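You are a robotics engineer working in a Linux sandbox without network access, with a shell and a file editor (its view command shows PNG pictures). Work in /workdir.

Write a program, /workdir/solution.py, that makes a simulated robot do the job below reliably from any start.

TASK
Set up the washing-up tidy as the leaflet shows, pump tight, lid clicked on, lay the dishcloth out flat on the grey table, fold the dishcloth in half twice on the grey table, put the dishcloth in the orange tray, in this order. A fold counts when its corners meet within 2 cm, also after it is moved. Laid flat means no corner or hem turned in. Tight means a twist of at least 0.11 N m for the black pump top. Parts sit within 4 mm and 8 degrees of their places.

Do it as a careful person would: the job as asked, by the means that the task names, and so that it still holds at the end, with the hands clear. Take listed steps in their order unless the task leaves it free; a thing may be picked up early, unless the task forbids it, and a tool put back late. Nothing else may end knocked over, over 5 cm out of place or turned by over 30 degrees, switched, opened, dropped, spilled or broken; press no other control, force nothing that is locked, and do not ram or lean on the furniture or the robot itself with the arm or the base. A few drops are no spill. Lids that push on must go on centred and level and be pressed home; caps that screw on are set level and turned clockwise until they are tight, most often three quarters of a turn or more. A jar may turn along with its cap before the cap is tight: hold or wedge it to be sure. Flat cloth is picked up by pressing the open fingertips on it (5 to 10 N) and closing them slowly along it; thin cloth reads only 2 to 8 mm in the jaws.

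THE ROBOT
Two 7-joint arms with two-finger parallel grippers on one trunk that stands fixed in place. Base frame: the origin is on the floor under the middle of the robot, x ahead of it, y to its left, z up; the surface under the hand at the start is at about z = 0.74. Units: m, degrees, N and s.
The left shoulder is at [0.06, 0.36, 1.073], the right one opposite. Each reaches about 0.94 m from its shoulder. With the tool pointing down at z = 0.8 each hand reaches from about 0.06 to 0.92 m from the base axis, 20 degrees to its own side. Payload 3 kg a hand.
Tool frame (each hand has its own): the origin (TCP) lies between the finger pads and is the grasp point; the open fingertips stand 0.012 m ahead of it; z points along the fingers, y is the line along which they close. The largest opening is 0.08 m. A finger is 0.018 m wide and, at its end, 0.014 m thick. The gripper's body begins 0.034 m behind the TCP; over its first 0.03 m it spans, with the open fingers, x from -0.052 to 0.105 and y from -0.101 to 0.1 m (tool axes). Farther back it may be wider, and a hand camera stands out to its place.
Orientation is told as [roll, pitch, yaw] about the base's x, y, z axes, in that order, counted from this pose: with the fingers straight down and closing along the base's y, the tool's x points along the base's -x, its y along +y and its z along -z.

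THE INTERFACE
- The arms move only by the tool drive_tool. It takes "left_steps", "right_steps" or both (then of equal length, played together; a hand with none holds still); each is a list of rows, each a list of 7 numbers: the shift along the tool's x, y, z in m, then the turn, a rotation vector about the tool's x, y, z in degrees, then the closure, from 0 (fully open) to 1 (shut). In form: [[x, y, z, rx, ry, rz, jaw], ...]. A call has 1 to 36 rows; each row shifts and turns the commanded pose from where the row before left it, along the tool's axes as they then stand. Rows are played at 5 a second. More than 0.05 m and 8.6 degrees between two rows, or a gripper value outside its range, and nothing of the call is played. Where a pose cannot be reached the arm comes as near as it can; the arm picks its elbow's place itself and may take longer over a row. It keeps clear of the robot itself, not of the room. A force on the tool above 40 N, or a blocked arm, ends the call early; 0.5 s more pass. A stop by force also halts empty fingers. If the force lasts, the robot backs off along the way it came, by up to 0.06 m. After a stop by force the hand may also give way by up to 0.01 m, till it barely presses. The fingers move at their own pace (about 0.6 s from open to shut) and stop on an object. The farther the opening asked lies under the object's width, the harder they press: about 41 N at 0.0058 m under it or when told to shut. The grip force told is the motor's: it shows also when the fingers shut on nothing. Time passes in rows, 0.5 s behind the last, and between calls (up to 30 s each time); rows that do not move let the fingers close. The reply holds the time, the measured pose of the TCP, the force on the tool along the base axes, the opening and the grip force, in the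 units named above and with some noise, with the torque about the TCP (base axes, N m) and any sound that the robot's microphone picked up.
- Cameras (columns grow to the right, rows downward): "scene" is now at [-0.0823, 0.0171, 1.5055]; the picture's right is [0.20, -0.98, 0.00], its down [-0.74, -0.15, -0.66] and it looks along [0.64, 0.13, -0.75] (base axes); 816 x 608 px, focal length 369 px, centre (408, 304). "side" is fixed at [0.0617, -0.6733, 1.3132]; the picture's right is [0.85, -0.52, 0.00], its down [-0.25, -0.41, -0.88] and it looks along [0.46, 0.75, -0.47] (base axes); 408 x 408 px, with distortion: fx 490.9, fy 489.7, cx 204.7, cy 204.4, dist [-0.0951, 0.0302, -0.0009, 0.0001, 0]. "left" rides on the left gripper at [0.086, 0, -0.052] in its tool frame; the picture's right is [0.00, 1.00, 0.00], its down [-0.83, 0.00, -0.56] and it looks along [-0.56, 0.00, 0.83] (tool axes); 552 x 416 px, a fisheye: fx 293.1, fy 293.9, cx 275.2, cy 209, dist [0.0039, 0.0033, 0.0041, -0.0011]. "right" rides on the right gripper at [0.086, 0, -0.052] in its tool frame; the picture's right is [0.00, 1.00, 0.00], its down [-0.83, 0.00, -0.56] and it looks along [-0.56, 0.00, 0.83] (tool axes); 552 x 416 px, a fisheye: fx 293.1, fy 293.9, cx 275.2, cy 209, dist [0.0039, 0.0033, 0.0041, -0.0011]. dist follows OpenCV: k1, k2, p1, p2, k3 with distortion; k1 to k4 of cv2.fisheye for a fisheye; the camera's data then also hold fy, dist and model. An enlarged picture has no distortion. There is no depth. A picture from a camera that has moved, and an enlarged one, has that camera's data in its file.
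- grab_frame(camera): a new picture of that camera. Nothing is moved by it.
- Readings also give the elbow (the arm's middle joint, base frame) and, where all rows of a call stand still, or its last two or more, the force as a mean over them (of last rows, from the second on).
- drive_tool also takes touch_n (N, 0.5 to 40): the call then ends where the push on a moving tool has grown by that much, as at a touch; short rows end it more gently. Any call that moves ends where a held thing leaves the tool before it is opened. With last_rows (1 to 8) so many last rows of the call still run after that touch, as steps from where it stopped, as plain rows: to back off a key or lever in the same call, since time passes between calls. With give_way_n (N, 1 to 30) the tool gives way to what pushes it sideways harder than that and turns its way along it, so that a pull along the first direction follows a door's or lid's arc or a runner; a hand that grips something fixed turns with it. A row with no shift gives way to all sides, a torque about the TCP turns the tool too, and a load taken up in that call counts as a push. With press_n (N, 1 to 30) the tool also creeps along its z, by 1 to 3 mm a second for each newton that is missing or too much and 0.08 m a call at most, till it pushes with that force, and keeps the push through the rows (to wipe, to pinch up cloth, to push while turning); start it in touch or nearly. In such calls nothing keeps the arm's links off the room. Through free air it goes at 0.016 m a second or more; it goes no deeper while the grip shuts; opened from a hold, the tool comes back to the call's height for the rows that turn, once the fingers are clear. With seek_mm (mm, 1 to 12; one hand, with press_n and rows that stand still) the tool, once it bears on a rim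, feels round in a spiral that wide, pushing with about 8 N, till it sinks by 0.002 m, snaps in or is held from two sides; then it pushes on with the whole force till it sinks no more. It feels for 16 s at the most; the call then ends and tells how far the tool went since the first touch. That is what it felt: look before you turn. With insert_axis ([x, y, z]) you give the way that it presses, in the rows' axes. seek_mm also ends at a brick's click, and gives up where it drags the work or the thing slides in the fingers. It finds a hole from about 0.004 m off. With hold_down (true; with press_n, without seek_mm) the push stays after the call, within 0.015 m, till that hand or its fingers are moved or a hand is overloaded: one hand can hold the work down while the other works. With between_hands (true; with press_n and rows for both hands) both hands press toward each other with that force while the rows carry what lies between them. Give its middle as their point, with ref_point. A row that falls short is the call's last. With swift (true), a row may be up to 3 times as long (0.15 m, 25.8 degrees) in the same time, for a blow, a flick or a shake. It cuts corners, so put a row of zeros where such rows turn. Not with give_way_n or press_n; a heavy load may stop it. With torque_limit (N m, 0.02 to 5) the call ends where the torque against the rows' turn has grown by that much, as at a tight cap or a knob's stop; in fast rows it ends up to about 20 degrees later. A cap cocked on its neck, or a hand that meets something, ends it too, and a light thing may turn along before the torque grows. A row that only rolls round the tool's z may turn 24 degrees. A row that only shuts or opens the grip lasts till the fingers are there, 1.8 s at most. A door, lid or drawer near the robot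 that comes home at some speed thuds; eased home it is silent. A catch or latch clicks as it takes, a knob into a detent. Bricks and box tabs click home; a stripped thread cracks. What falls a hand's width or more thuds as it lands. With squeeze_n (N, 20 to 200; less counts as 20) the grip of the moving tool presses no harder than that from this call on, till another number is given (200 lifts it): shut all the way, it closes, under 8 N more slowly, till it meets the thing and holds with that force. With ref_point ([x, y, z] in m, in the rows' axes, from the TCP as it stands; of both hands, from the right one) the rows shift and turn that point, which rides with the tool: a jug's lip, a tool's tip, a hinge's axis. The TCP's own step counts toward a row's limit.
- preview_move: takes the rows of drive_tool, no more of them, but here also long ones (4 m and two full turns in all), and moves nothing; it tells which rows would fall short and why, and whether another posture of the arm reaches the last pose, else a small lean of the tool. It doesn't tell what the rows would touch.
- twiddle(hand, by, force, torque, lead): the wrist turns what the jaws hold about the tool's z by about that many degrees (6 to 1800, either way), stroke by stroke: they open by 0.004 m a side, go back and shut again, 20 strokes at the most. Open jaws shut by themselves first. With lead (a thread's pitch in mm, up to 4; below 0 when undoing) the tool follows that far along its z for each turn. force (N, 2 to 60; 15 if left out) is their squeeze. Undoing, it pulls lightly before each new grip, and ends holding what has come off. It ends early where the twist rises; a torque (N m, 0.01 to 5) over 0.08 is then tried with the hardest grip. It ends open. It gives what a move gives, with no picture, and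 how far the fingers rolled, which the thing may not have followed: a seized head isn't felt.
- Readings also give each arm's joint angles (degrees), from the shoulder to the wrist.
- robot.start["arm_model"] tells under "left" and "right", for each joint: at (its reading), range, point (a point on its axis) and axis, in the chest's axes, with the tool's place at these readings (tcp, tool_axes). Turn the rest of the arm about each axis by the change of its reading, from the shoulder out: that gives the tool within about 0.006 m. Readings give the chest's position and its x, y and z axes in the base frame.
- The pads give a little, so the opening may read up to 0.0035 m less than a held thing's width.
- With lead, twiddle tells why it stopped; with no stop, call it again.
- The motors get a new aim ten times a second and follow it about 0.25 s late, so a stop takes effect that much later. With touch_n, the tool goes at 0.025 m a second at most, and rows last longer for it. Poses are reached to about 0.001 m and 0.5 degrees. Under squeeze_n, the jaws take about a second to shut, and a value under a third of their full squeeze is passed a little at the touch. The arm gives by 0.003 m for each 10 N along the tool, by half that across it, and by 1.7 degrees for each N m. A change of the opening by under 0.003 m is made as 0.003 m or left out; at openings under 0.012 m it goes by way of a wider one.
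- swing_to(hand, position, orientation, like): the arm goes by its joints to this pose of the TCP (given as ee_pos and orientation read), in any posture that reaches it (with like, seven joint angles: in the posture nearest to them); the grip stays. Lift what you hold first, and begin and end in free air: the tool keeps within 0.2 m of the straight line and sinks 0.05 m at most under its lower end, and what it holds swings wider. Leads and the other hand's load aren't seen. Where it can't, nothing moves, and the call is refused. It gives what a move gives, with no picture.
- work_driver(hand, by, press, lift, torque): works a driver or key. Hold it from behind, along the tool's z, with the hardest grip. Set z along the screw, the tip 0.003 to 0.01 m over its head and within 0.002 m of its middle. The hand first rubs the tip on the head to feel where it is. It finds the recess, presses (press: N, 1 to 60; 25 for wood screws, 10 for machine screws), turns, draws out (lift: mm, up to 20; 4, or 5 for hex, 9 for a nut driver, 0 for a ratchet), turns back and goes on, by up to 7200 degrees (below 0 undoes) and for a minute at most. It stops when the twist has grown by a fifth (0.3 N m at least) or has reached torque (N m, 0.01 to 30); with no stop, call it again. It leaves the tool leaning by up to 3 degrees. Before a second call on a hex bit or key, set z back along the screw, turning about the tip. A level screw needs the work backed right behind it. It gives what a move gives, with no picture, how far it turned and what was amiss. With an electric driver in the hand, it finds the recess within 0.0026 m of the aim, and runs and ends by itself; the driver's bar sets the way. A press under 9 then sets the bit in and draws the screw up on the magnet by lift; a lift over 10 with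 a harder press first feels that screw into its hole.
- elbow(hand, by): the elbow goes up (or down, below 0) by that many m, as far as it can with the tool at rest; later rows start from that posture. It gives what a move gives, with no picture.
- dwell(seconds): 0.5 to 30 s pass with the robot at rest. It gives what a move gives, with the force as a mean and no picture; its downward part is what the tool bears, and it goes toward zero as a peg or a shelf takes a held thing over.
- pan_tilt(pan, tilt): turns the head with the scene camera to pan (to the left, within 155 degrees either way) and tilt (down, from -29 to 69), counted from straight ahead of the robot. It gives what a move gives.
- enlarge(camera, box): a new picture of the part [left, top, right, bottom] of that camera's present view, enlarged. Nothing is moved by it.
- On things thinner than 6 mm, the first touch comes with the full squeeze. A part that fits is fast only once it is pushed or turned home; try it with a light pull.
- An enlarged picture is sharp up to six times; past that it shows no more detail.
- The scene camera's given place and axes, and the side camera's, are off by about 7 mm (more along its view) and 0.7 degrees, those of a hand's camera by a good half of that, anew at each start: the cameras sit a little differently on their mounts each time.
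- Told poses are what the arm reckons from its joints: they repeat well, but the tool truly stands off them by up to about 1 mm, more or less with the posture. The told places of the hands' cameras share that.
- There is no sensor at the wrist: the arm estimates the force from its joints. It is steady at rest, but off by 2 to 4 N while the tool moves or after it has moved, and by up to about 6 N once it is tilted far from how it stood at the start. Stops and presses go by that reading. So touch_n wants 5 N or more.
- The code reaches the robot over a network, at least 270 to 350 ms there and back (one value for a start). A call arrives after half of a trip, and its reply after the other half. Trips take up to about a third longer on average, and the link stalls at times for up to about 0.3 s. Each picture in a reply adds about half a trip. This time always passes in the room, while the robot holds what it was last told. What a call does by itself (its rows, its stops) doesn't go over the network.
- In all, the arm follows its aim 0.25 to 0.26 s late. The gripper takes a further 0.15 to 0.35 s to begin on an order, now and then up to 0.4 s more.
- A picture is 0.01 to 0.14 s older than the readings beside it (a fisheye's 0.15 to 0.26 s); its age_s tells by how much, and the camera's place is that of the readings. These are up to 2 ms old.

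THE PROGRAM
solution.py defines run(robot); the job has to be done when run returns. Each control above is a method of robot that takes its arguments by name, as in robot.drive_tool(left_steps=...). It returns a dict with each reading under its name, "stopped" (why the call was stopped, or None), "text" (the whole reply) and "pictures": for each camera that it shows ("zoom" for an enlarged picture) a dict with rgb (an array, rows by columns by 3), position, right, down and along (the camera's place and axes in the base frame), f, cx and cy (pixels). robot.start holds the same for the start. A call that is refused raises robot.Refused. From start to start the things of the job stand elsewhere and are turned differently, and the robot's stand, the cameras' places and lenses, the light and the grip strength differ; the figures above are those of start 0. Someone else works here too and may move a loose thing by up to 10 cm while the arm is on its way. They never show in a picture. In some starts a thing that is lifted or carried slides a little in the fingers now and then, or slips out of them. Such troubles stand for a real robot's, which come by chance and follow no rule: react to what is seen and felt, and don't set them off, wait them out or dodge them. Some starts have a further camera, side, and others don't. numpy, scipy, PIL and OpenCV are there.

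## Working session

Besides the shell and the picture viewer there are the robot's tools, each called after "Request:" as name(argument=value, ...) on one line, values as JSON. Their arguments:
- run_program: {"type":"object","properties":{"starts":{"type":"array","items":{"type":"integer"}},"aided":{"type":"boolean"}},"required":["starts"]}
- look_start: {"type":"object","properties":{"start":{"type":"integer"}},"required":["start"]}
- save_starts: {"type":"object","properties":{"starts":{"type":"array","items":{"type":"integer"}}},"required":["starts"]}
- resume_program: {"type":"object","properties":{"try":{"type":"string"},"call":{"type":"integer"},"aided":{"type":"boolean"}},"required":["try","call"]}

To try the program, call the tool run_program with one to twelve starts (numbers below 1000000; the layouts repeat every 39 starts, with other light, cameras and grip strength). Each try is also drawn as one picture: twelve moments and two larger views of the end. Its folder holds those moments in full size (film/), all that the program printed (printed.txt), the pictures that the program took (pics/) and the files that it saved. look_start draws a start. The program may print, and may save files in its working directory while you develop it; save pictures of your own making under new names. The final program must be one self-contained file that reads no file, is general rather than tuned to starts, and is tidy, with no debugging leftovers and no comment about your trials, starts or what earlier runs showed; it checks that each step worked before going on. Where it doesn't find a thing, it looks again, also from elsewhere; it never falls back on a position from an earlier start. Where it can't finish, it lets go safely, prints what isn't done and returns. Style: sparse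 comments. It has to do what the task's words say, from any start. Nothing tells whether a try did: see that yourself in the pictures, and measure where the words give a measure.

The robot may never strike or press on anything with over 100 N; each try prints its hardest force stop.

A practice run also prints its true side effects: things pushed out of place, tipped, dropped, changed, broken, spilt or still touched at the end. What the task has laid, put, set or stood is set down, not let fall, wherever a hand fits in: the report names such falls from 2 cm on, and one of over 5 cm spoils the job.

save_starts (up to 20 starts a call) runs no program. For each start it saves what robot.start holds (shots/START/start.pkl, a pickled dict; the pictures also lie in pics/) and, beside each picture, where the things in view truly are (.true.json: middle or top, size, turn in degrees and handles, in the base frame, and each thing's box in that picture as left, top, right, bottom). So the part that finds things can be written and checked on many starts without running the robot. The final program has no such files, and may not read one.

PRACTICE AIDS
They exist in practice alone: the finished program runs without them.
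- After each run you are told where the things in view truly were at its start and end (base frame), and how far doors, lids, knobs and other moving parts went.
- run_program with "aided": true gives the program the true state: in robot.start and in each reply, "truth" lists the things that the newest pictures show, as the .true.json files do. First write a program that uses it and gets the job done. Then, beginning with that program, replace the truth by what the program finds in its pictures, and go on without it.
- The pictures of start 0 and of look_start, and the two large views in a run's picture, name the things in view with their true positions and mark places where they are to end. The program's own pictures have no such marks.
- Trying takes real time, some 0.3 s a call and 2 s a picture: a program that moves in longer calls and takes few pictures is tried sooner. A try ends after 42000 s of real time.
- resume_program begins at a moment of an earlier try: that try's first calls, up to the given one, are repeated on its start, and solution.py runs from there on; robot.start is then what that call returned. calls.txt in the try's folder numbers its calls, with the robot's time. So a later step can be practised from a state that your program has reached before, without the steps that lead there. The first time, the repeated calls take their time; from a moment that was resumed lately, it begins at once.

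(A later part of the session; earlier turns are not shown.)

Request:
run_program(starts=[11,15,16,14,9,0,1,2,3,10,7,8], aided=true)

```text
start 11: the program ran to its end; ended at 399 s after 150 calls; force stops 2, the hardest at 79 N; side effects: st cloth on the floor; picture: runs/016_start11/film.png
truly, at the start (base frame, m): tidy base middle [0.609, 0.369, 0.751], turned -91.0 degrees; brown soap bottle middle [0.507, 0.394, 0.789], turned -85.0 degrees; brush dish middle [0.416, 0.358, 0.754], turned -128.0 degrees; steel tin middle [0.421, 0.494, 0.777], turned 167.0 degrees; round pot brush middle [0.406, 0.275, 0.772], turned -96.0 degrees; black pump top middle [0.715, 0.353, 0.754], turned -38.0 degrees; wooden tin lid middle [0.334, 0.202, 0.748], turned -119.0 degrees; dishcloth middle [0.558, 0.041, 0.758], its own corners [[0.535, 0.049, 0.741], [0.5, 0.018, 0.761], [0.539, -0.05, 0.741], [0.661, 0.136, 0.741]], 29% lying open; grey table top [0.648, 0.09, 0.74], turned -90.0 degrees; tray top [0.512, -0.226, 0.744], turned -94.0 degrees; orange tray middle [0.512, -0.226, 0.751], turned -94.0 degrees; pump block middle [0.523, 0.269, 0.768], turned -87.0 degrees
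truly, at the end (base frame, m): tidy base middle [0.609, 0.369, 0.751], turned -91.0 degrees; brown soap bottle middle [0.507, 0.394, 0.789], turned -85.0 degrees; brush dish middle [0.416, 0.358, 0.754], turned -128.0 degrees; steel tin middle [0.421, 0.494, 0.777], turned 167.0 degrees; round pot brush middle [0.406, 0.275, 0.772], turned -96.0 degrees; black pump top middle [0.715, 0.353, 0.754], turned -38.0 degrees; wooden tin lid middle [0.334, 0.202, 0.748], turned -119.0 degrees; dishcloth middle [0.219, 0.109, 0.03], its own corners [[0.196, 0.304, 0.014], [0.182, 0.175, 0.04], [0.214, -0.099, 0.047], [0.166, 0.079, 0.058]], 33% lying open; grey table top [0.648, 0.09, 0.74], turned -90.0 degrees; tray top [0.865, -0.24, 0.744], turned -90.0 degrees; pump block middle [0.523, 0.269, 0.768], turned -87.0 degrees
truly, parts that move: bin lid turns from 0 (shut) to 93 (open) degrees: -0 at the start, -0 to -0 on the way, -0 at the end
TROUBLE the dishcloth is not in view

start 15: the program ran to its end; ended at 648 s after 244 calls; force stops 0; side effects: none; picture: runs/016_start15/film.png
truly, at the start (base frame, m): tidy base middle [0.658, 0.422, 0.751], turned 93.0 degrees; brown soap bottle middle [0.677, 0.209, 0.789], turned 122.0 degrees; brush dish middle [0.359, 0.453, 0.754], turned -62.0 degrees; steel tin middle [0.353, 0.243, 0.777], turned -118.0 degrees; round pot brush middle [0.458, 0.33, 0.772], turned 173.0 degrees; black pump top middle [0.531, 0.362, 0.791], turned -72.0 degrees; wooden tin lid middle [0.568, 0.229, 0.748], turned -129.0 degrees; dishcloth middle [0.588, -0.006, 0.758], its own corners [[0.544, 0.007, 0.741], [0.516, -0.059, 0.758], [0.601, -0.106, 0.745], [0.689, 0.097, 0.741]], 32% lying open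; grey table top [0.648, 0.09, 0.74], turned -90.0 degrees; tray top [0.559, -0.179, 0.744], turned -90.0 degrees; pump block middle [0.54, 0.365, 0.768], turned -72.0 degrees; orange tray middle [0.559, -0.179, 0.751], turned -90.0 degrees
truly, at the end (base frame, m): tidy base middle [0.658, 0.422, 0.751], turned 93.0 degrees; brown soap bottle middle [0.677, 0.209, 0.789], turned 122.0 degrees; brush dish middle [0.359, 0.453, 0.754], turned -62.0 degrees; steel tin middle [0.353, 0.243, 0.777], turned -118.0 degrees; round pot brush middle [0.458, 0.33, 0.772], turned 173.0 degrees; black pump top middle [0.531, 0.362, 0.791], turned -72.0 degrees; wooden tin lid middle [0.568, 0.229, 0.748], turned -129.0 degrees; dishcloth middle [0.588, -0.19, 0.752], its own corners [[0.515, -0.124, 0.745], [0.543, -0.138, 0.747], [0.536, -0.106, 0.746], [0.534, -0.113, 0.746]], 24% lying open; grey table top [0.648, 0.09, 0.74], turned -90.0 degrees; tray top [0.559, -0.18, 0.744], turned -90.0 degrees; orange tray middle [0.559, -0.18, 0.751], turned -90.0 degrees; pump block middle [0.54, 0.365, 0.768], turned -72.0 degrees

start 16: the program ran to its end; ended at 467 s after 188 calls; force stops 6, the hardest at 94 N; side effects: none; picture: runs/016_start16/film.png
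truly, at the start (base frame, m): tidy base middle [0.742, 0.347, 0.751], turned -70.0 degrees; brown soap bottle middle [0.582, 0.498, 0.789], turned 58.0 degrees; brush dish middle [0.457, 0.264, 0.754], turned 167.0 degrees; steel tin middle [0.615, 0.32, 0.777], turned -90.0 degrees; round pot brush middle [0.479, 0.463, 0.772], turned -144.0 degrees; black pump top middle [0.565, 0.393, 0.761], turned -52.0 degrees; wooden tin lid middle [0.592, 0.243, 0.748], turned 98.0 degrees; dishcloth middle [0.64, 0.069, 0.757], its own corners [[0.612, 0.088, 0.741], [0.564, 0.029, 0.75], [0.641, -0.039, 0.741], [0.744, 0.175, 0.741]], 32% lying open; grey table top [0.748, 0.14, 0.74], turned -90.0 degrees; tray top [0.7, -0.186, 0.744], turned -95.0 degrees; pump block middle [0.599, 0.407, 0.768], turned -84.0 degrees; orange tray middle [0.7, -0.186, 0.751], turned -95.0 degrees
truly, at the end (base frame, m): tidy base middle [0.742, 0.347, 0.751], turned -70.0 degrees; brown soap bottle middle [0.582, 0.498, 0.789], turned 58.0 degrees; brush dish middle [0.457, 0.264, 0.754], turned 167.0 degrees; steel tin middle [0.615, 0.32, 0.777], turned -90.0 degrees; round pot brush middle [0.479, 0.463, 0.772], turned -144.0 degrees; black pump top middle [0.565, 0.393, 0.761], turned -52.0 degrees; wooden tin lid middle [0.592, 0.243, 0.748], turned 98.0 degrees; dishcloth middle [0.587, -0.142, 0.757], its own corners [[0.521, -0.012, 0.741], [0.589, -0.246, 0.744], [0.59, -0.252, 0.741], [0.563, -0.069, 0.741]], 31% lying open; grey table top [0.748, 0.14, 0.74], turned -90.0 degrees; tray top [0.726, -0.107, 0.744], turned -75.0 degrees; orange tray middle [0.726, -0.107, 0.751], turned -75.0 degrees; pump block middle [0.599, 0.407, 0.768], turned -84.0 degrees; drip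 stand insert middle [0.874, -0.585, 0.937], turned -90.0 degrees; drip stand middle [0.879, -0.585, 0.926], turned -90.0 degrees

start 14: the program ran to its end; ended at 491 s after 194 calls; force stops 0; side effects: none; picture: runs/016_start14/film.png
truly, at the start (base frame, m): tidy base middle [0.768, 0.286, 0.751], turned -75.0 degrees; brown soap bottle middle [0.517, 0.309, 0.789], turned 78.0 degrees; brush dish middle [0.696, 0.468, 0.754], turned 162.0 degrees; steel tin middle [0.546, 0.475, 0.777], turned 169.0 degrees; round pot brush middle [0.468, 0.216, 0.772], turned 176.0 degrees; black pump top middle [0.475, 0.383, 0.754], turned -86.0 degrees; wooden tin lid middle [0.635, 0.195, 0.748], turned 19.0 degrees; dishcloth middle [0.649, -0.004, 0.758], its own corners [[0.617, 0.012, 0.741], [0.582, -0.039, 0.753], [0.631, -0.091, 0.762], [0.767, 0.088, 0.741]], 29% lying open; grey table top [0.748, 0.09, 0.74], turned -90.0 degrees; tray top [0.542, -0.192, 0.744], turned -81.0 degrees; orange tray middle [0.542, -0.192, 0.751], turned -81.0 degrees; pump block middle [0.633, 0.278, 0.768], turned -68.0 degrees
truly, at the end (base frame, m): tidy base middle [0.768, 0.286, 0.751], turned -75.0 degrees; brown soap bottle middle [0.517, 0.309, 0.789], turned 78.0 degrees; brush dish middle [0.696, 0.468, 0.754], turned 162.0 degrees; steel tin middle [0.546, 0.475, 0.777], turned 169.0 degrees; round pot brush middle [0.468, 0.216, 0.772], turned 176.0 degrees; black pump top middle [0.475, 0.383, 0.754], turned -86.0 degrees; wooden tin lid middle [0.635, 0.195, 0.748], turned 19.0 degrees; dishcloth middle [0.563, -0.197, 0.749], its own corners [[0.476, -0.138, 0.756], [0.489, -0.128, 0.746], [0.469, -0.147, 0.745], [0.51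, -0.156, 0.749]], 26% lying open; grey table top [0.748, 0.09, 0.74], turned -90.0 degrees; tray top [0.542, -0.192, 0.744], turned -81.0 degrees; orange tray middle [0.542, -0.192, 0.751], turned -81.0 degrees; pump block middle [0.633, 0.278, 0.768], turned -68.0 degrees

start 9: the program ran to its end; ended at 712 s after 268 calls; force stops 1, the hardest at 62 N; side effects: none; picture: runs/016_start9/film.png
truly, at the start (base frame, m): tidy base middle [0.793, 0.359, 0.751], turned 101.0 degrees; brown soap bottle middle [0.576, 0.506, 0.789], turned 75.0 degrees; brush dish middle [0.509, 0.406, 0.754], turned 81.0 degrees; steel tin middle [0.613, 0.214, 0.777], turned 105.0 degrees; round pot brush middle [0.501, 0.482, 0.772], turned 8.0 degrees; black pump top middle [0.703, 0.486, 0.761], turned 25.0 degrees; wooden tin lid middle [0.539, 0.315, 0.748], turned -16.0 degrees; dishcloth middle [0.678, -0.014, 0.757], its own corners [[0.653, -0.008, 0.741], [0.63, -0.069, 0.749], [0.662, -0.104, 0.741], [0.769, 0.093, 0.751]], 28% lying open; grey table top [0.748, 0.09, 0.74], turned -90.0 degrees; tray top [0.659, -0.225, 0.744], turned -87.0 degrees; pump block middle [0.61, 0.397, 0.768], turned -68.0 degrees; orange tray middle [0.659, -0.225, 0.751], turned -87.0 degrees
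truly, at the end (base frame, m): tidy base middle [0.793, 0.359, 0.751], turned 101.0 degrees; brown soap bottle middle [0.576, 0.506, 0.789], turned 75.0 degrees; brush dish middle [0.509, 0.406, 0.754], turned 81.0 degrees; steel tin middle [0.613, 0.214, 0.777], turned 105.0 degrees; round pot brush middle [0.501, 0.482, 0.772], turned 8.0 degrees; black pump top middle [0.703, 0.486, 0.761], turned 25.0 degrees; wooden tin lid middle [0.539, 0.315, 0.748], turned -16.0 degrees; dishcloth middle [0.666, -0.195, 0.754], its own corners [[0.547, -0.143, 0.768], [0.546, -0.145, 0.749], [0.642, -0.318, 0.758], [0.617, -0.289, 0.745]], 32% lying open; grey table top [0.748, 0.09, 0.74], turned -90.0 degrees; tray top [0.658, -0.226, 0.744], turned -87.0 degrees; orange tray middle [0.658, -0.226, 0.751], turned -87.0 degrees; pump block middle [0.61, 0.397, 0.768], turned -68.0 degrees

start 0: the program crashed; ended at 281 s after 110 calls; force stops 0; side effects: st cloth on the floor; picture: runs/016_start0/film.png
truly, at the start (base frame, m): tidy base middle [0.737, 0.398, 0.751], turned 91.0 degrees; brown soap bottle middle [0.527, 0.503, 0.789], turned 24.0 degrees; brush dish middle [0.478, 0.295, 0.754], turned 95.0 degrees; steel tin middle [0.61, 0.525, 0.777], turned -11.0 degrees; round pot brush middle [0.485, 0.383, 0.772], turned 107.0 degrees; black pump top middle [0.606, 0.327, 0.754], turned -64.0 degrees; wooden tin lid middle [0.639, 0.242, 0.748], turned -25.0 degrees; dishcloth middle [0.654, 0.066, 0.756], its own corners [[0.624, 0.073, 0.741], [0.607, 0.003, 0.748], [0.685, -0.021, 0.741], [0.691, 0.191, 0.741]], 28% lying open; grey table top [0.748, 0.14, 0.74], turned -90.0 degrees; tray top [0.556, -0.181, 0.744], turned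 -96.0 degrees; pump block middle [0.589, 0.422, 0.768], turned -72.0 degrees; orange tray middle [0.556, -0.181, 0.751], turned -96.0 degrees
truly, at the end (base frame, m): tidy base middle [0.737, 0.398, 0.751], turned 91.0 degrees; brown soap bottle middle [0.527, 0.503, 0.789], turned 24.0 degrees; brush dish middle [0.478, 0.295, 0.754], turned 95.0 degrees; steel tin middle [0.61, 0.525, 0.777], turned -11.0 degrees; round pot brush middle [0.485, 0.383, 0.772], turned 107.0 degrees; black pump top middle [0.606, 0.327, 0.754], turned -64.0 degrees; wooden tin lid middle [0.639, 0.242, 0.748], turned -25.0 degrees; dishcloth middle [0.408, -0.008, 0.012], its own corners [[0.437, 0.0, 0.001], [0.517, -0.002, 0.004], [0.511, 0.034, 0.001], [0.429, 0.005, 0.001]], 25% lying open; grey table top [0.748, 0.14, 0.74], turned -90.0 degrees; tray top [0.54, -0.134, 0.744], turned -90.0 degrees; orange tray middle [0.54, -0.134, 0.751], turned -90.0 degrees; pump block middle [0.589, 0.422, 0.768], turned -72.0 degrees
Traceback (most recent call last):
  File "solution.py", line 1321, in run
    if job.drape('carry', plan, force, 0.0031 if attempt == 0 else 0.001, [0.016, -0.02][k // 2 % 2]): break
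       ~~~~~~~~~^^^^^^^^^^^^^^^^^^^^^^^^^^^^^^^^^^^^^^^^^^^^^^^^^^^^^^^^^^^^^^^^^^^^^^^^^^^^^^^^^^^^^
  File "solution.py", line 1156, in drape
    self.pinch(pinches, holds, force)
    ~~~~~~~~~~^^^^^^^^^^^^^^^^^^^^^^^
  File "solution.py", line 990, in pinch
    if force: self.bear({h: s.pos for h, (s, *_) in holds.items()}, force)
              ~~~~~~~~~^^^^^^^^^^^^^^^^^^^^^^^^^^^^^^^^^^^^^^^^^^^^^^^^^^^
  File "solution.py", line 1005, in bear
    self.body.play({h: way + way[-1:] for h, way in ways.items()})
    ~~~~~~~~~~~~~~^^^^^^^^^^^^^^^^^^^^^^^^^^^^^^^^^^^^^^^^^^^^^^^^
  File "solution.py", line 420, in play
    reply = self.call('drive_tool', **{key: r[first:first + 36] for key, r in rows.items()}, **options)
  File "solution.py", line 411, in call
    reply = getattr(self.robot, control)(**arguments)
Refused: give rows for one hand, or as many for the one as for the other

start 1: the program ran to its end; ended at 679 s after 252 calls; force stops 4, the hardest at 96 N; side effects: none; picture: runs/016_start1/film.png
truly, at the start (base frame, m): tidy base middle [0.639, 0.334, 0.751], turned -78.0 degrees; brown soap bottle middle [0.508, 0.442, 0.789], turned -70.0 degrees; brush dish middle [0.359, 0.332, 0.754], turned -24.0 degrees; steel tin middle [0.584, 0.497, 0.777], turned -160.0 degrees; round pot brush middle [0.335, 0.472, 0.772], turned 103.0 degrees; black pump top middle [0.469, 0.185, 0.754], turned 125.0 degrees; wooden tin lid middle [0.37, 0.124, 0.748], turned 59.0 degrees; dishcloth middle [0.548, 0.036, 0.758], its own corners [[0.511, 0.053, 0.741], [0.495, -0.03, 0.761], [0.538, -0.049, 0.741], [0.661, 0.138, 0.741]], 30% lying open; grey table top [0.648, 0.09, 0.74], turned -90.0 degrees; tray top [0.573, -0.156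, 0.744], turned -101.0 degrees; pump block middle [0.507, 0.358, 0.768], turned -121.0 degrees; orange tray middle [0.573, -0.156, 0.751], turned -101.0 degrees
truly, at the end (base frame, m): tidy base middle [0.639, 0.334, 0.751], turned -78.0 degrees; brown soap bottle middle [0.508, 0.442, 0.789], turned -70.0 degrees; brush dish middle [0.359, 0.332, 0.754], turned -24.0 degrees; steel tin middle [0.584, 0.497, 0.777], turned -160.0 degrees; round pot brush middle [0.335, 0.472, 0.772], turned 103.0 degrees; black pump top middle [0.469, 0.185, 0.754], turned 125.0 degrees; wooden tin lid middle [0.37, 0.124, 0.748], turned 59.0 degrees; dishcloth middle [0.386, -0.172, 0.76], its own corners [[0.358, -0.154, 0.741], [0.376, -0.148, 0.741], [0.439, -0.091, 0.741], [0.36, -0.079, 0.746]], 20% lying open; grey table top [0.648, 0.09, 0.74], turned -90.0 degrees; tray top [0.576, -0.156, 0.744], turned -101.0 degrees; orange tray middle [0.576, -0.156, 0.751], turned -101.0 degrees; pump block middle [0.507, 0.358, 0.768], turned -121.0 degrees

start 2: the program ran to its end; ended at 333 s after 130 calls; force stops 1, the hardest at 40 N; side effects: st cloth on the floor; picture: runs/016_start2/film.png
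truly, at the start (base frame, m): tidy base middle [0.664, 0.339, 0.751], turned -96.0 degrees; brown soap bottle middle [0.444, 0.458, 0.789], turned 160.0 degrees; brush dish middle [0.369, 0.359, 0.754], turned -142.0 degrees; steel tin middle [0.556, 0.473, 0.777], turned -24.0 degrees; round pot brush middle [0.386, 0.167, 0.772], turned -106.0 degrees; black pump top middle [0.487, 0.263, 0.754], turned -42.0 degrees; wooden tin lid middle [0.337, 0.253, 0.748], turned -122.0 degrees; dishcloth middle [0.565, 0.037, 0.757], its own corners [[0.536, 0.033, 0.741], [0.512, -0.031, 0.762], [0.579, -0.066, 0.741], [0.676, 0.149, 0.741]], 35% lying open; grey table top [0.648, 0.09, 0.74], turned -90.0 degrees; tray top [0.625, -0.176, 0.744], turned -104.0 degrees; pump block middle [0.536, 0.373, 0.768], turned -77.0 degrees; orange tray middle [0.625, -0.176, 0.751], turned -104.0 degrees; tidy leaflet middle [0.871, 0.286, 0.873], turned -86.0 degrees
truly, at the end (base frame, m): tidy base middle [0.664, 0.339, 0.751], turned -96.0 degrees; brown soap bottle middle [0.444, 0.458, 0.789], turned 160.0 degrees; brush dish middle [0.369, 0.359, 0.754], turned -142.0 degrees; steel tin middle [0.556, 0.473, 0.777], turned -24.0 degrees; round pot brush middle [0.386, 0.167, 0.772], turned -106.0 degrees; black pump top middle [0.487, 0.263, 0.754], turned -42.0 degrees; wooden tin lid middle [0.337, 0.253, 0.748], turned -122.0 degrees; dishcloth middle [0.244, 0.047, 0.026], its own corners [[0.2, -0.152, 0.038], [0.26, 0.032, 0.001], [0.319, 0.227, 0.003], [0.29, 0.061, 0.016]], 33% lying open; grey table top [0.648, 0.09, 0.74], turned -90.0 degrees; tray top [0.866, -0.239, 0.744], turned -90.0 degrees; pump block middle [0.536, 0.373, 0.768], turned -77.0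 degrees
truly, parts that move: bin lid turns from 0 (shut) to 93 (open) degrees: -0 at the start, -0 to -0 on the way, -0 at the end
TROUBLE the dishcloth is not in view

start 3: the program ran to its end; ended at 550 s after 216 calls; force stops 1, the hardest at 40 N; side effects: none; picture: runs/016_start3/film.png
truly, at the start (base frame, m): tidy base middle [0.598, 0.44, 0.751], turned -4.0 degrees; brown soap bottle middle [0.401, 0.389, 0.789], turned -25.0 degrees; brush dish middle [0.36, 0.129, 0.754], turned 49.0 degrees; steel tin middle [0.612, 0.201, 0.777], turned -81.0 degrees; round pot brush middle [0.424, 0.495, 0.772], turned -159.0 degrees; black pump top middle [0.602, 0.292, 0.754], turned -131.0 degrees; wooden tin lid middle [0.448, 0.202, 0.748], turned 20.0 degrees; dishcloth middle [0.54, 0.022, 0.759], its own corners [[0.514, 0.025, 0.741], [0.48, -0.049, 0.75], [0.543, -0.064, 0.743], [0.619, 0.145, 0.741]], 29% lying open; grey table top [0.648, 0.09, 0.74], turned -90.0 degrees; tray top [0.506, -0.174, 0.744], turned -80.0 degrees; pump block middle [0.511, 0.35, 0.768], turned -91.0 degrees; orange tray middle [0.506, -0.174, 0.751], turned -80.0 degrees; tidy leaflet middle [0.84, 0.24, 0.873], turned -90.0 degrees
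truly, at the end (base frame, m): tidy base middle [0.598, 0.44, 0.751], turned -4.0 degrees; brown soap bottle middle [0.401, 0.389, 0.789], turned -25.0 degrees; brush dish middle [0.349, 0.15, 0.754], turned 109.0 degrees; steel tin middle [0.612, 0.201, 0.777], turned -81.0 degrees; round pot brush middle [0.424, 0.495, 0.772], turned -159.0 degrees; black pump top middle [0.602, 0.292, 0.754], turned -131.0 degrees; wooden tin lid middle [0.448, 0.202, 0.748], turned 20.0 degrees; dishcloth middle [0.464, 0.049, 0.752], its own corners [[0.421, -0.079, 0.757], [0.449, 0.15, 0.754], [0.493, 0.191, 0.765], [0.411, -0.053, 0.743]], 21% lying open; grey table top [0.648, 0.09, 0.74], turned -90.0 degrees; tray top [0.506, -0.173, 0.744], turned -80.0 degrees; orange tray middle [0.506, -0.173, 0.751], turned -80.0 degrees; pump block middle [0.511, 0.35, 0.768], turned -91.0 degrees

start 10: the program ran to its end; ended at 586 s after 227 calls; force stops 2, the hardest at 81 N; side effects: none; picture: runs/016_start10/film.png
truly, at the start (base frame, m): tidy base middle [0.68, 0.413, 0.751], turned -90.0 degrees; brown soap bottle middle [0.567, 0.46, 0.789], turned 0.0 degrees; brush dish middle [0.511, 0.246, 0.754], turned -95.0 degrees; steel tin middle [0.5, 0.352, 0.777], turned -94.0 degrees; round pot brush middle [0.474, 0.457, 0.772], turned -112.0 degrees; black pump top middle [0.57, 0.336, 0.791], turned -66.0 degrees; wooden tin lid middle [0.333, 0.266, 0.748], turned -1.0 degrees; dishcloth middle [0.57, 0.122, 0.756], its own corners [[0.524, 0.119, 0.741], [0.516, 0.036, 0.773], [0.576, 0.04, 0.741], [0.58, 0.194, 0.751]], 30% lying open; grey table top [0.648, 0.14, 0.74], turned -90.0 degrees; tray top [0.569, -0.138, 0.744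], turned -90.0 degrees; orange tray middle [0.569, -0.138, 0.751], turned -90.0 degrees; pump block middle [0.578, 0.339, 0.768], turned -66.0 degrees
truly, at the end (base frame, m): tidy base middle [0.68, 0.413, 0.751], turned -90.0 degrees; brown soap bottle middle [0.567, 0.46, 0.789], turned 0.0 degrees; brush dish middle [0.511, 0.246, 0.754], turned -95.0 degrees; steel tin middle [0.5, 0.352, 0.777], turned -94.0 degrees; round pot brush middle [0.474, 0.457, 0.772], turned -112.0 degrees; black pump top middle [0.57, 0.336, 0.791], turned -66.0 degrees; wooden tin lid middle [0.333, 0.266, 0.748], turned -1.0 degrees; dishcloth middle [0.586, -0.13, 0.763], its own corners [[0.517, -0.204, 0.745], [0.594, -0.181, 0.768], [0.579, -0.185, 0.754], [0.58, -0.166, 0.749]], 17% lying open; grey table top [0.648, 0.14, 0.74], turned -90.0 degrees; tray top [0.54, -0.136, 0.744], turned -90.0 degrees; orange tray middle [0.54, -0.136, 0.751], turned -90.0 degrees; pump block middle [0.578, 0.339, 0.768], turned -66.0 degrees; drip stand middle [0.779, -0.585, 0.926], turned -90.0 degrees
TROUBLE the right arm was stopped: stopped (right hand): the force on the tool passed its limit at 54 N (the readings are from after the stop); the commanded pose is now the measured one

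start 7: the program ran to its end; ended at 698 s after 270 calls; force stops 0; side effects: none; picture: runs/016_start7/film.png
truly, at the start (base frame, m): tidy base middle [0.7, 0.364, 0.751], turned -75.0 degrees; brown soap bottle middle [0.577, 0.483, 0.789], turned 6.0 degrees; brush dish middle [0.472, 0.481, 0.754], turned -88.0 degrees; steel tin middle [0.418, 0.559, 0.777], turned -31.0 degrees; round pot brush middle [0.426, 0.353, 0.772], turned -134.0 degrees; black pump top middle [0.541, 0.243, 0.754], turned -145.0 degrees; wooden tin lid middle [0.389, 0.453, 0.748], turned -166.0 degrees; dishcloth middle [0.634, 0.075, 0.758], its own corners [[0.61, 0.084, 0.741], [0.593, 0.035, 0.759], [0.62, -0.007, 0.748], [0.717, 0.128, 0.741]], 26% lying open; grey table top [0.698, 0.14, 0.74], turned -90.0 degrees; tray top [0.586, -0.132, 0.744], turned -70.0 degrees; pump block middle [0.507, 0.406, 0.768], turned -107.0 degrees; orange tray middle [0.586, -0.132, 0.751], turned -70.0 degrees
truly, at the end (base frame, m): tidy base middle [0.7, 0.364, 0.751], turned -75.0 degrees; brown soap bottle middle [0.577, 0.483, 0.789], turned 6.0 degrees; brush dish middle [0.472, 0.481, 0.754], turned -88.0 degrees; steel tin middle [0.418, 0.559, 0.777], turned -31.0 degrees; round pot brush middle [0.426, 0.353, 0.772], turned -134.0 degrees; black pump top middle [0.541, 0.243, 0.754], turned -145.0 degrees; wooden tin lid middle [0.389, 0.453, 0.748], turned -166.0 degrees; dishcloth middle [0.607, -0.153, 0.752], its own corners [[0.517, -0.245, 0.754], [0.516, -0.241, 0.76], [0.519, -0.072, 0.745], [0.553, -0.083, 0.745]], 32% lying open; grey table top [0.698, 0.14, 0.74], turned -90.0 degrees; tray top [0.586, -0.134, 0.744], turned -70.0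 degrees; orange tray middle [0.586, -0.134, 0.751], turned -70.0 degrees; pump block middle [0.507, 0.406, 0.768], turned -107.0 degrees

start 8: the program ran to its end; ended at 185 s after 78 calls; force stops 4, the hardest at 61 N; side effects: none; picture: runs/016_start8/film.png
truly, at the start (base frame, m): tidy base middle [0.582, 0.363, 0.751], turned -89.0 degrees; brown soap bottle middle [0.399, 0.317, 0.789], turned -4.0 degrees; brush dish middle [0.425, 0.515, 0.754], turned 67.0 degrees; steel tin middle [0.49, 0.336, 0.777], turned -170.0 degrees; round pot brush middle [0.52, 0.562, 0.772], turned -44.0 degrees; black pump top middle [0.376, 0.184, 0.754], turned -11.0 degrees; wooden tin lid middle [0.335, 0.511, 0.748], turned -103.0 degrees; dishcloth middle [0.504, 0.096, 0.755], its own corners [[0.478, 0.106, 0.741], [0.466, -0.003, 0.741], [0.48, 0.009, 0.744], [0.603, 0.208, 0.741]], 27% lying open; grey table top [0.598, 0.14, 0.74], turned -90.0 degrees; tray top [0.434, -0.174, 0.744], turned -92.0 degrees; pump block middle [0.481, 0.427, 0.768], turned -70.0 degrees; orange tray middle [0.434, -0.174, 0.751], turned -92.0 degrees
truly, at the end (base frame, m): tidy base middle [0.582, 0.363, 0.751], turned -89.0 degrees; brown soap bottle middle [0.399, 0.317, 0.789], turned -4.0 degrees; brush dish middle [0.425, 0.515, 0.754], turned 67.0 degrees; steel tin middle [0.49, 0.336, 0.777], turned -170.0 degrees; round pot brush middle [0.52, 0.562, 0.772], turned -44.0 degrees; black pump top middle [0.381, 0.227, 0.761], turned -78.0 degrees; wooden tin lid middle [0.335, 0.511, 0.748], turned -103.0 degrees; dishcloth middle [0.41, -0.04, 0.746], its own corners [[0.413, -0.149, 0.741], [0.426, -0.236, 0.746], [0.573,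 0.063, 0.741], [0.315, 0.148, 0.741]], 67% lying open; grey table top [0.598, 0.14, 0.74], turned -90.0 degrees; tray top [0.815, -0.19, 0.744], turned -90.0 degrees; pump block middle [0.481, 0.427, 0.768], turned -70.0 degrees; orange tray middle [0.815, -0.19, 0.751], turned -90.0 degrees
TROUBLE the right arm was stopped: stopped (right hand): the force on the tool passed its limit at 61 N (the readings are from after the stop); the commanded pose is now the measured one
```

```bash
cd /workdir; for s in 11 15 16 14 9 0; do echo "=== $s"; grep -E 'RESULT|CHOSEN|HELD|SPAN|SHAKEN|WARN|TROUBLE|TOO|DRIFT|STOP:.*limit' runs/016_start$s/log.txt | cut -c1-210; done
```

```text
=== 11
RESULT pass 0 0.29 [0.153 0.051 0.081 0.222] z [ 0. 20.  0.  0.]
CHOSEN tug [-0.19 -0.98  0.  ]
RESULT pass 0 0.35 [0.161 0.048 0.14  0.254] z [ 0. 14.  0.  0.]
CHOSEN [('bis', 3), ('hem', 0)] toward
   HELD [('l', 0.0023), ('r', 0.0113)]
   TOO SHORT
RESULT pass 0 0.37 [0.141 0.048 0.176 0.255] z [ 0. 11.  0.  0.]
CHOSEN [('hem', 1), ('cross', 2)] toward
   WARN hands 0.008
   HELD [('l', 0.0029), ('r', 0.003)]
   TOO SHORT
RESULT pass 0 0.37 [0.162 0.038 0.191 0.264] z [ 0. 10.  0.  0.]
CHOSEN tug [ 0.05 -1.    0.  ]
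RESULT pass 0 0.41 [0.166 0.045 0.216 0.27 ] z [ 0. 21.  0.  0.]
CHOSEN [('bis', 3), ('hem', 2)] away
   HELD [('l', 0.0026), ('r', 0.003)]
   TOO SHORT
RESULT pass 0 0.4 [0.167 0.046 0.214 0.25 ] z [ 0. 22. 13.  0.]
CHOSEN [('hem', None), ('hem', None)] toward
   HELD [('l', 0.0048), ('r', 0.0031)]
   SPAN 0.291 edge 0.451 toward
  #104 t270.7 drive[11]  L[0.3605,0.0857,0.7543] o[0.0,0.1,0.0] F[-0.2,1.1,-0.1] T[0.04,-0.08,0.0] g0.0577 R[0.3597,-0.2246,0.7521] o[-0.1,0.2,0.0] F[-7.7,-1.9,26.0] T[-0.47,0.19,-0.02] g0.0581 STOP:row 5 (righ
RESULT pass 1 0.29 [0.112 0.069 0.26  0.209] z [14.  0. 17.  4.]
CHOSEN [('hem', None), ('hem', None)] away
   HELD [('l', 0.0035), ('r', 0.003)]
   SPAN 0.259 edge 0.419 away
   WARN left fine 1.00 room -0.026 [23. 45.  5. 98. -6. 37. 30.]
   WARN right fine 0.85 room 0.050 [ 26.  44. -13.  98.  16.  55.   5.]
   DRIFT right [ 26.  44. -13.  98.  16.  55.   5.] [ -0.  45.  16.  98. -10.  54.  20.]
RESULT pass 2 0.69 [0.311 0.196 0.289 0.2  ] z [14.  0. 20. 12.]
CHOSEN [('hem', None), ('hem', None)] away
   HELD [('l', 0.0026), ('r', 0.0025)]
   SPAN 0.381 edge 0.541 away
   WARN left fine 0.86 room -0.030 [  14.   42.    9.  105.  -10.   34. -151.]
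   WARN right fine 0.86 room -0.011 [  4.  42.   6. 101.  -2.  52.  10.]
  #147 t391.4 drive[4]  L[0.2482,0.1505,0.7783] o[0.7,0.4,-179.7] F[0.1,-0.2,-0.4] T[-0.01,0.07,0.01] g0.0575 R[0.246,-0.2883,0.7817] o[-5.9,25.9,-1.8] F[-1.4,0.8,-4.5] T[-0.21,0.03,-0.14] g0.0576 STOP:row 3 (r
TROUBLE the dishcloth is not in view
=== 15
RESULT pass 0 0.34 [0.171 0.074 0.124 0.238] z [ 0. 17.  0.  0.]
CHOSEN tug [ 0.42 -0.91  0.  ]
RESULT pass 0 0.43 [0.195 0.074 0.169 0.262] z [ 0. 17.  0.  0.]
CHOSEN [('bis', 3), ('hem', 0)] toward
   HELD [('l', 0.0024), ('r', 0.0042)]
   SPAN 0.210 edge 0.317 toward
   SHAKEN 0.0024 0.0042
RESULT pass 1 0.59 [0.254 0.099 0.185 0.27 ] z [0. 0. 0. 0.]
CHOSEN [('bis', 3), ('cross', 2)] away
   HELD [('l', 0.0027), ('r', 0.0057)]
   SPAN 0.227 edge 0.284 away
   WARN right fine 0.91 room 0.031 [ -11.   46.   27.  103.  -10.   44. -117.]
   SHAKEN 0.0024 0.0027
   WARN right fine 0.97 room 0.024 [ -15.   47.   32.  103.  -15.   44. -114.]
RESULT pass 2 0.98 [0.32  0.275 0.329 0.261] z [1. 1. 5. 0.] off [ 2.  2.  4. 16.] misfit 0.089 [ 24.   0. 148. 204.]
CHOSEN sweep 2 1
RESULT pass 2 0.98 [0.32  0.275 0.332 0.261] z [1. 1. 1. 0.] off [ 2.  1.  2. 16.] misfit 0.077 [ 20.   0.   0. 208.]
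CHOSEN [('bis', 1), ('cross', 2)] toward
   HELD [('l', 0.0024), ('r', 0.0027)]
   SPAN 0.293 edge 0.350 toward
   SHAKEN 0.0024 0.0027
RESULT pass 3 0.95 [0.289 0.272 0.329 0.241] z [3. 0. 7. 2.] off [ 1.  2.  3. 53.] misfit 0.137 [ 28.  24.  40. 496.]
CHOSEN sweep 2 1
RESULT pass 3 0.95 [0.289 0.272 0.33  0.242] z [3. 0. 4. 2.] off [ 1.  2.  3. 54.] misfit 0.136 [ 28.  24.  40. 496.]
CHOSEN [('bis', 1), ('cross', 0)] away
   HELD [('l', 0.0024), ('r', 0.0036)]
   SPAN 0.230 edge 0.287 away
   WARN left fine 1.00 room 0.003 [ 35.  53.  -8.  80.   3.  62. -17.]
   WARN right fine 0.91 room 0.031 [ -12.   46.   28.  103.  -10.   44. -117.]
RESULT pass 4 0.98 [0.328 0.251 0.31  0.266] z [6. 0. 5. 0.] off [ 6. 38.  6.  5.] misfit 0.078 [  0. 248.   0.  56.]
CHOSEN sweep 0 1
CHOSEN sweep 2 1
RESULT pass 4 0.98 [0.329 0.25  0.309 0.266] z [6. 0. 4. 0.] off [ 4. 32.  2.  8.] misfit 0.079 [  0. 244.  16.  52.]
   HELD [('l', 0.0036), ('r', 0.0036)]
RESULT fold1 [0.018 0.025 0.025 0.018] 0.47 0.765
   HELD [('l', 0.0036), ('r', 0.0039)]
RESULT fold2 0.029 [[-18.0, -5.0], [11.0, -11.0], [6.0, 11.0], [2.0, 6.0]] 0.25 0.774
   HELD [('l', 0.0054), ('r', 0.0081)]
   WARN hands 0.008
   DRIFT left [ 41.  15.  16. 130.  11.  24. -44.] [ 26.  17.  30. 130.   1.  23. -37.]
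   WARN hands 0.010
RESULT moved 0.032 [[-17.0, -4.0], [11.0, -17.0], [4.0, 13.0], [2.0, 8.0]] 0.25 0.781
RESULT home 0.033
=== 16
RESULT pass 0 0.32 [0.158 0.077 0.103 0.237] z [0. 9. 0. 0.]
CHOSEN tug [ 0.04 -1.    0.  ]
RESULT pass 0 0.46 [0.184 0.076 0.183 0.27 ] z [0. 8. 0. 0.]
CHOSEN [('bis', 3), ('hem', 0)] toward
   WARN hands 0.009
   HELD [('l', 0.0021), ('r', 0.003)]
   WARN hands 0.008
   SPAN 0.212 edge 0.319 toward
   SHAKEN 0.0024 0.0027
RESULT pass 1 0.9 [0.294 0.193 0.315 0.277] z [0. 0. 0. 0.] off [355. 406. 414. 406.] misfit 0.235 [  0.  68. 656.  64.]
CHOSEN [('cross', 2), ('bis', 1)] away
   WARN right fine 1.00 room 0.003 [ 17.  44.  -0.  99. -10.  51. -24.]
   HELD [('l', 0.0024), ('r', 0.0024)]
   SPAN 0.286 edge 0.343 away
   SHAKEN 0.0024 0.0024
RESULT pass 2 0.98 [0.33  0.263 0.322 0.275] z [0. 0. 5. 0.] off [ 4. 11.  6.  4.] misfit 0.076 [  0. 300.   0.   0.]
CHOSEN sweep 2 0
RESULT pass 2 0.98 [0.33  0.263 0.321 0.275] z [0. 0. 3. 0.] off [6. 9. 6. 1.] misfit 0.076 [  0. 296.   0.   0.]
   HELD [('l', 0.0033), ('r', 0.003)]
   WARN hands 0.002
   DRIFT left [ 37. -18.   8. 157.   4.  41. -49.] [ 30.  10.  15. 131. -21.  33.  64.]
   DRIFT right [ 36. -23.   4. 162.   2.  41. -52.] [  27.   36.    2.   84.   -2.   60. -153.]
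   WARN hands -0.002
   DRIFT left [ 16.  37.  10. 117. -13.  27. -54.] [ 26.   6.  16. 140. -16.  27.  41.]
   DRIFT right [ 25.  35.  -2. 121.   2.  24. -68.] [   0.   33.   35.  101.  -23.   54. -118.]
RESULT fold1 [0.044 0.022 0.022 0.044] 0.33 0.785
   HELD [('l', 0.0039), ('r', 0.0063)]
   WARN hands 0.007
RESULT fold2 0.271 [[9.0, 140.0], [7.0, -114.0], [14.0, -131.0], [-31.0, 105.0]] 0.25 0.786
  #152 t376.0 drive[8]  L[0.5533,0.1701,0.7583] o[0.0,0.0,-90.0] F[-2.1,-0.6,-0.7] T[0.22,-0.28,0.07] g0.0519 R[0.5543,-0.0481,0.7737] o[0.1,-0.9,90.2] F[-0.2,-0.6,0.2] T[0.14,-0.06,-0.03] g0.0585 STOP:row 2 (r
   HELD [('l', 0.0048), ('r', 0.0024)]
  #161 t406.2 drive[5]  L[0.5527,0.17,0.757] o[-0.2,0.1,-89.9] F[-0.6,-0.3,-0.2] T[-0.03,-0.05,0.05] g0.0618 R[0.5559,-0.0492,0.7738] o[0.0,-0.7,90.2] F[1.2,0.1,3.0] T[0.12,0.11,-0.01] g0.0615 STOP:row 5 (right
   HELD [('l', 0.0048), ('r', 0.0024)]
   WARN right fine 1.00 room -0.059 [-12.  34.  21. 126. -29.  25. -58.]
  #167 t421.8 drive[17]  L[0.4656,-0.0245,0.8591] o[-0.2,0.0,-90.1] F[-0.3,-0.7,-3.0] T[0.12,0.06,0.08] g0.0048 R[0.4652,-0.2449,0.8606] o[-0.1,0.7,89.7] F[1.0,0.5,-0.4] T[0.05,0.12,-0.12] g0.0021 STOP:row 9 (r
  #171 t424.7 drive[5]  L[0.4652,-0.0247,0.8354] o[-0.5,0.2,-90.2] F[-0.3,-0.9,-1.7] T[0.12,-0.06,0.11] g0.0048 R[0.4662,-0.2501,0.852] o[-0.8,5.9,88.2] F[1.0,-0.8,0.3] T[0.2,0.0,0.04] g0.0021 STOP:row 3 (right
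  #172 t425.9 drive[3]  L[0.4659,-0.0261,0.8237] o[-0.3,0.0,-90.3] F[0.4,-1.4,-1.6] T[0.23,0.16,0.06] g0.0048 R[0.4676,-0.2548,0.8447] o[-1.2,10.6,87.3] F[-0.4,-2.3,-0.9] T[0.12,0.1,-0.11] g0.0021 STOP:row 2 (r
  #173 t427.1 drive[2]  L[0.4647,-0.0247,0.8163] o[-0.4,0.0,-90.2] F[-0.5,-1.3,-2.3] T[0.18,-0.14,0.13] g0.0048 R[0.4686,-0.2548,0.8409] o[-0.6,12.7,87.7] F[2.1,0.2,-0.2] T[0.02,0.23,-0.16] g0.0021 STOP:row 2 (
RESULT moved 0.239 [[43.0, 121.0], [-17.0, -101.0], [-21.0, -109.0], [-5.0, 90.0]] 0.27 0.792
RESULT home 0.250
=== 14
RESULT pass 0 0.29 [0.168 0.063 0.066 0.227] z [ 0. 12.  0.  0.]
CHOSEN tug [ 0.01 -1.    0.  ]
RESULT pass 0 0.39 [0.179 0.063 0.148 0.26 ] z [ 0. 10.  0.  0.]
CHOSEN [('bis', 3), ('cross', 2)] away
   HELD [('l', 0.0026), ('r', 0.0027)]
   SPAN 0.222 edge 0.279 away
RESULT pass 1 0.99 [0.313 0.274 0.33  0.251] z [0. 0. 5. 0.] off [ 2.  2.  5. 31.] misfit 0.073 [  0.   0.   4. 192.]
CHOSEN sweep 2 1
RESULT pass 1 0.99 [0.313 0.274 0.331 0.251] z [0. 0. 2. 0.] off [ 2.  2.  5. 31.] misfit 0.073 [  0.   0.   0. 200.]
CHOSEN [('bis', 1), ('cross', 2)] toward
   HELD [('l', 0.0023), ('r', 0.0026)]
   SPAN 0.292 edge 0.349 toward
RESULT pass 2 0.99 [0.311 0.273 0.332 0.25 ] z [0. 0. 7. 0.] off [ 0.  2.  3. 29.] misfit 0.079 [  0.   0.  20. 192.]
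CHOSEN sweep 2 1
RESULT pass 2 0.99 [0.311 0.273 0.333 0.251] z [0. 0. 3. 0.] off [ 2.  4.  2. 31.] misfit 0.084 [  0. 144.   0. 196.]
CHOSEN [('bis', 1), ('cross', 0)] away
   HELD [('l', 0.0023), ('r', 0.0027)]
   SPAN 0.227 edge 0.284 away
RESULT pass 3 0.99 [0.328 0.271 0.334 0.27 ] z [10.  0.  2.  0.] off [1. 2. 2. 2.] misfit 0.063 [40.  4.  0. 28.]
CHOSEN sweep 0 1
RESULT pass 3 0.99 [0.329 0.272 0.334 0.27 ] z [7. 0. 2. 0.] off [2. 2. 2. 2.] misfit 0.063 [32.  8.  0. 32.]
   HELD [('l', 0.0032), ('r', 0.0034)]
RESULT fold1 [0.017 0.014 0.014 0.017] 0.49 0.763
   HELD [('l', 0.0103), ('r', 0.0036)]
   WARN hands 0.008
   DRIFT left [ 44. -10.   2. 155.   1.  35. -44.] [ 47.  24.   0. 119.  -1.  37.  49.]
   DRIFT right [  39.  -10.   11.  159.   71.   22. -105.] [  25.   37.    1.   92.   12.   79. -161.]
   WARN hands 0.001
   DRIFT left [ 24.  35.   6. 121.  -9.  25. -53.] [ 49.  36. -16. 120.  22.  27. -74.]
   DRIFT right [  30.   36.    1.  119.   72.   26. -126.] [-14.  47.  41. 126.   6.   7. -82.]
RESULT fold2 0.034 [[-18.0, 1.0], [3.0, 11.0], [5.0, 7.0], [9.0, -20.0]] 0.26 0.768
   HELD [('l', 0.0049), ('r', 0.0042)]
   WARN hands 0.007
   WARN hands 0.007
RESULT moved 0.042 [[-9.0, 6.0], [5.0, 13.0], [-18.0, -2.0], [21.0, -17.0]] 0.26 0.775
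RESULT home 0.042
=== 9
RESULT pass 0 0.28 [0.154 0.066 0.048 0.224] z [ 0.  8.  0. 10.]
CHOSEN tug [-0.16 -0.99  0.  ]
RESULT pass 0 0.37 [0.182 0.065 0.087 0.252] z [0. 6. 0. 0.]
CHOSEN tug [-0.28 -0.96  0.  ]
RESULT pass 0 0.43 [0.188 0.067 0.13  0.265] z [0. 4. 0. 0.]
CHOSEN [('hem', None), ('hem', None)] toward
   HELD [('l', 0.0035), ('r', 0.0032)]
   WARN hands 0.008
   SPAN 0.322 edge 0.482 toward
   SHAKEN 0.0028 0.0032
  #66 t159.3 drive[4]  L[0.4298,0.1368,0.8418] o[-0.4,-0.1,0.2] F[-0.8,-1.0,0.0] T[0.05,-0.03,-0.04] g0.0584 R[0.4302,-0.2694,0.8386] o[-0.5,-0.4,0.8] F[-0.8,1.6,-1.8] T[-0.21,-0.23,-0.06] g0.0584 STOP:row 4 (r
RESULT pass 1 0.37 [0.177 0.165 0.271 0.233] z [1. 5. 3. 6.]
CHOSEN [('bis', 1), ('hem', 2)] away
   HELD [('l', 0.0021), ('r', 0.0077)]
   SPAN 0.237 edge 0.344 away
   SHAKEN 0.0021 0.007
RESULT pass 2 0.5 [0.303 0.272 0.301 0.233] z [10.  0.  0.  4.]
CHOSEN [('cross', 0), ('bis', 1)] away
   HELD [('l', 0.0032), ('r', 0.0024)]
   SPAN 0.225 edge 0.282 away
   SHAKEN 0.0032 0.0024
RESULT pass 3 0.96 [0.315 0.273 0.333 0.274] z [12.  0.  7.  0.] off [3. 5. 3. 2.] misfit 0.095 [80. 28. 12.  0.]
CHOSEN sweep 0 0
CHOSEN sweep 2 0
RESULT pass 3 0.96 [0.322 0.273 0.333 0.274] z [6. 0. 6. 0.] off [2. 5. 4. 2.] misfit 0.086 [ 0. 32.  4.  0.]
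CHOSEN [('cross', 0), ('bis', 3)] toward
   DRIFT left [  24.   64.    1.   63.   -1.   53. -109.] [  21.   64.    6.   63.   -7.   53. -106.]
   HELD [('l', 0.0028), ('r', 0.0024)]
   WARN hands 0.007
   DRIFT left [  20.   57.    7.   70.   -7.   53. -105.] [  15.   58.   15.   70.  -16.   54. -101.]
   SPAN 0.285 edge 0.342 toward
   SHAKEN 0.0028 0.0024
RESULT pass 4 0.98 [0.329 0.255 0.314 0.27 ] z [11.  0. 10.  0.] off [ 2. 28.  6.  6.] misfit 0.078 [ 40. 220.  20.  20.]
CHOSEN sweep 0 0
CHOSEN sweep 2 0
RESULT pass 4 0.99 [0.332 0.255 0.315 0.272] z [6. 0. 7. 0.] off [ 9. 30. 12. 12.] misfit 0.074 [  0. 220.   0.  16.]
   HELD [('l', 0.0024), ('r', 0.0028)]
   WARN right fine 0.83 room 0.069 [ 29.  34. -10. 124.  50.  26.  65.]
RESULT fold1 [0.012 0.009 0.009 0.012] 0.51 0.757
   HELD [('l', 0.0088), ('r', 0.0101)]
RESULT fold2 0.215 [[-38.0, 94.0], [-33.0, 92.0], [50.0, -102.0], [22.0, -83.0]] 0.38 0.77
   HELD [('l', 0.0032), ('r', 0.0)]
   HELD [('l', 0.0035), ('r', 0.0038)]
   DRIFT left [ 42.  15.  15. 130.  12.  23. -45.] [ 33.  15.  23. 131.   7.  23. -42.]
RESULT moved 0.201 [[-37.0, 83.0], [-38.0, 81.0], [49.0, -98.0], [25.0, -66.0]] 0.32 0.797
RESULT home 0.199
=== 0
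RESULT pass 0 0.28 [0.136 0.072 0.082 0.212] z [0. 7. 0. 0.]
CHOSEN tug [ 0.56 -0.83  0.  ]
RESULT pass 0 0.36 [0.151 0.072 0.142 0.249] z [0. 7. 0. 0.]
CHOSEN [('bis', 3), ('cross', 2)] away
   HELD [('l', 0.0023), ('r', 0.0028)]
   SPAN 0.222 edge 0.279 away
   SHAKEN 0.0023 0.0025
RESULT pass 1 0.98 [0.332 0.275 0.327 0.264] z [0. 0. 2. 0.] off [3. 4. 7. 5.] misfit 0.072 [ 0.  0. 88. 20.]
   HELD [('l', 0.0023), ('r', 0.0032)]
RESULT fold1 [0.027 0.013 0.013 0.027] 0.51 0.765
   HELD [('l', 0.008), ('r', 0.0039)]
   WARN hands 0.010
   DRIFT left [ 45. -17.  -4. 162.  -2.  35. -48.] [ 44.  18.   1. 129.  -1.  33.  48.]
   DRIFT right [  44.   -5.   11.  153.   70.   19. -101.] [  29.   40.    0.   86.   13.   81. -158.]
   WARN hands 0.007
   DRIFT left [ 22.  32.   3. 126.  -4.  22. -61.] [ 39.  13.   5. 138.  -2.  30.  25.]
   DRIFT right [  34.   38.    1.  115.   71.   25. -120.] [ -16.   41.   52.  112.   -7.   59. -118.]
RESULT fold2 0.084 [[14.0, 40.0], [-9.0, -30.0], [-8.0, -40.0], [3.0, 30.0]] 0.24 0.776
   WARN hands 0.004
   DRIFT left [ 44.  27.   0. 135.  -0.  18.  26.] [ 44.  16.   0. 138.  -0.  26.  27.]
   DRIFT right [   8.   44.   25.  106.    6.   54. -136.] [   6.   37.   27.  108.    8.   59. -136.]
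```

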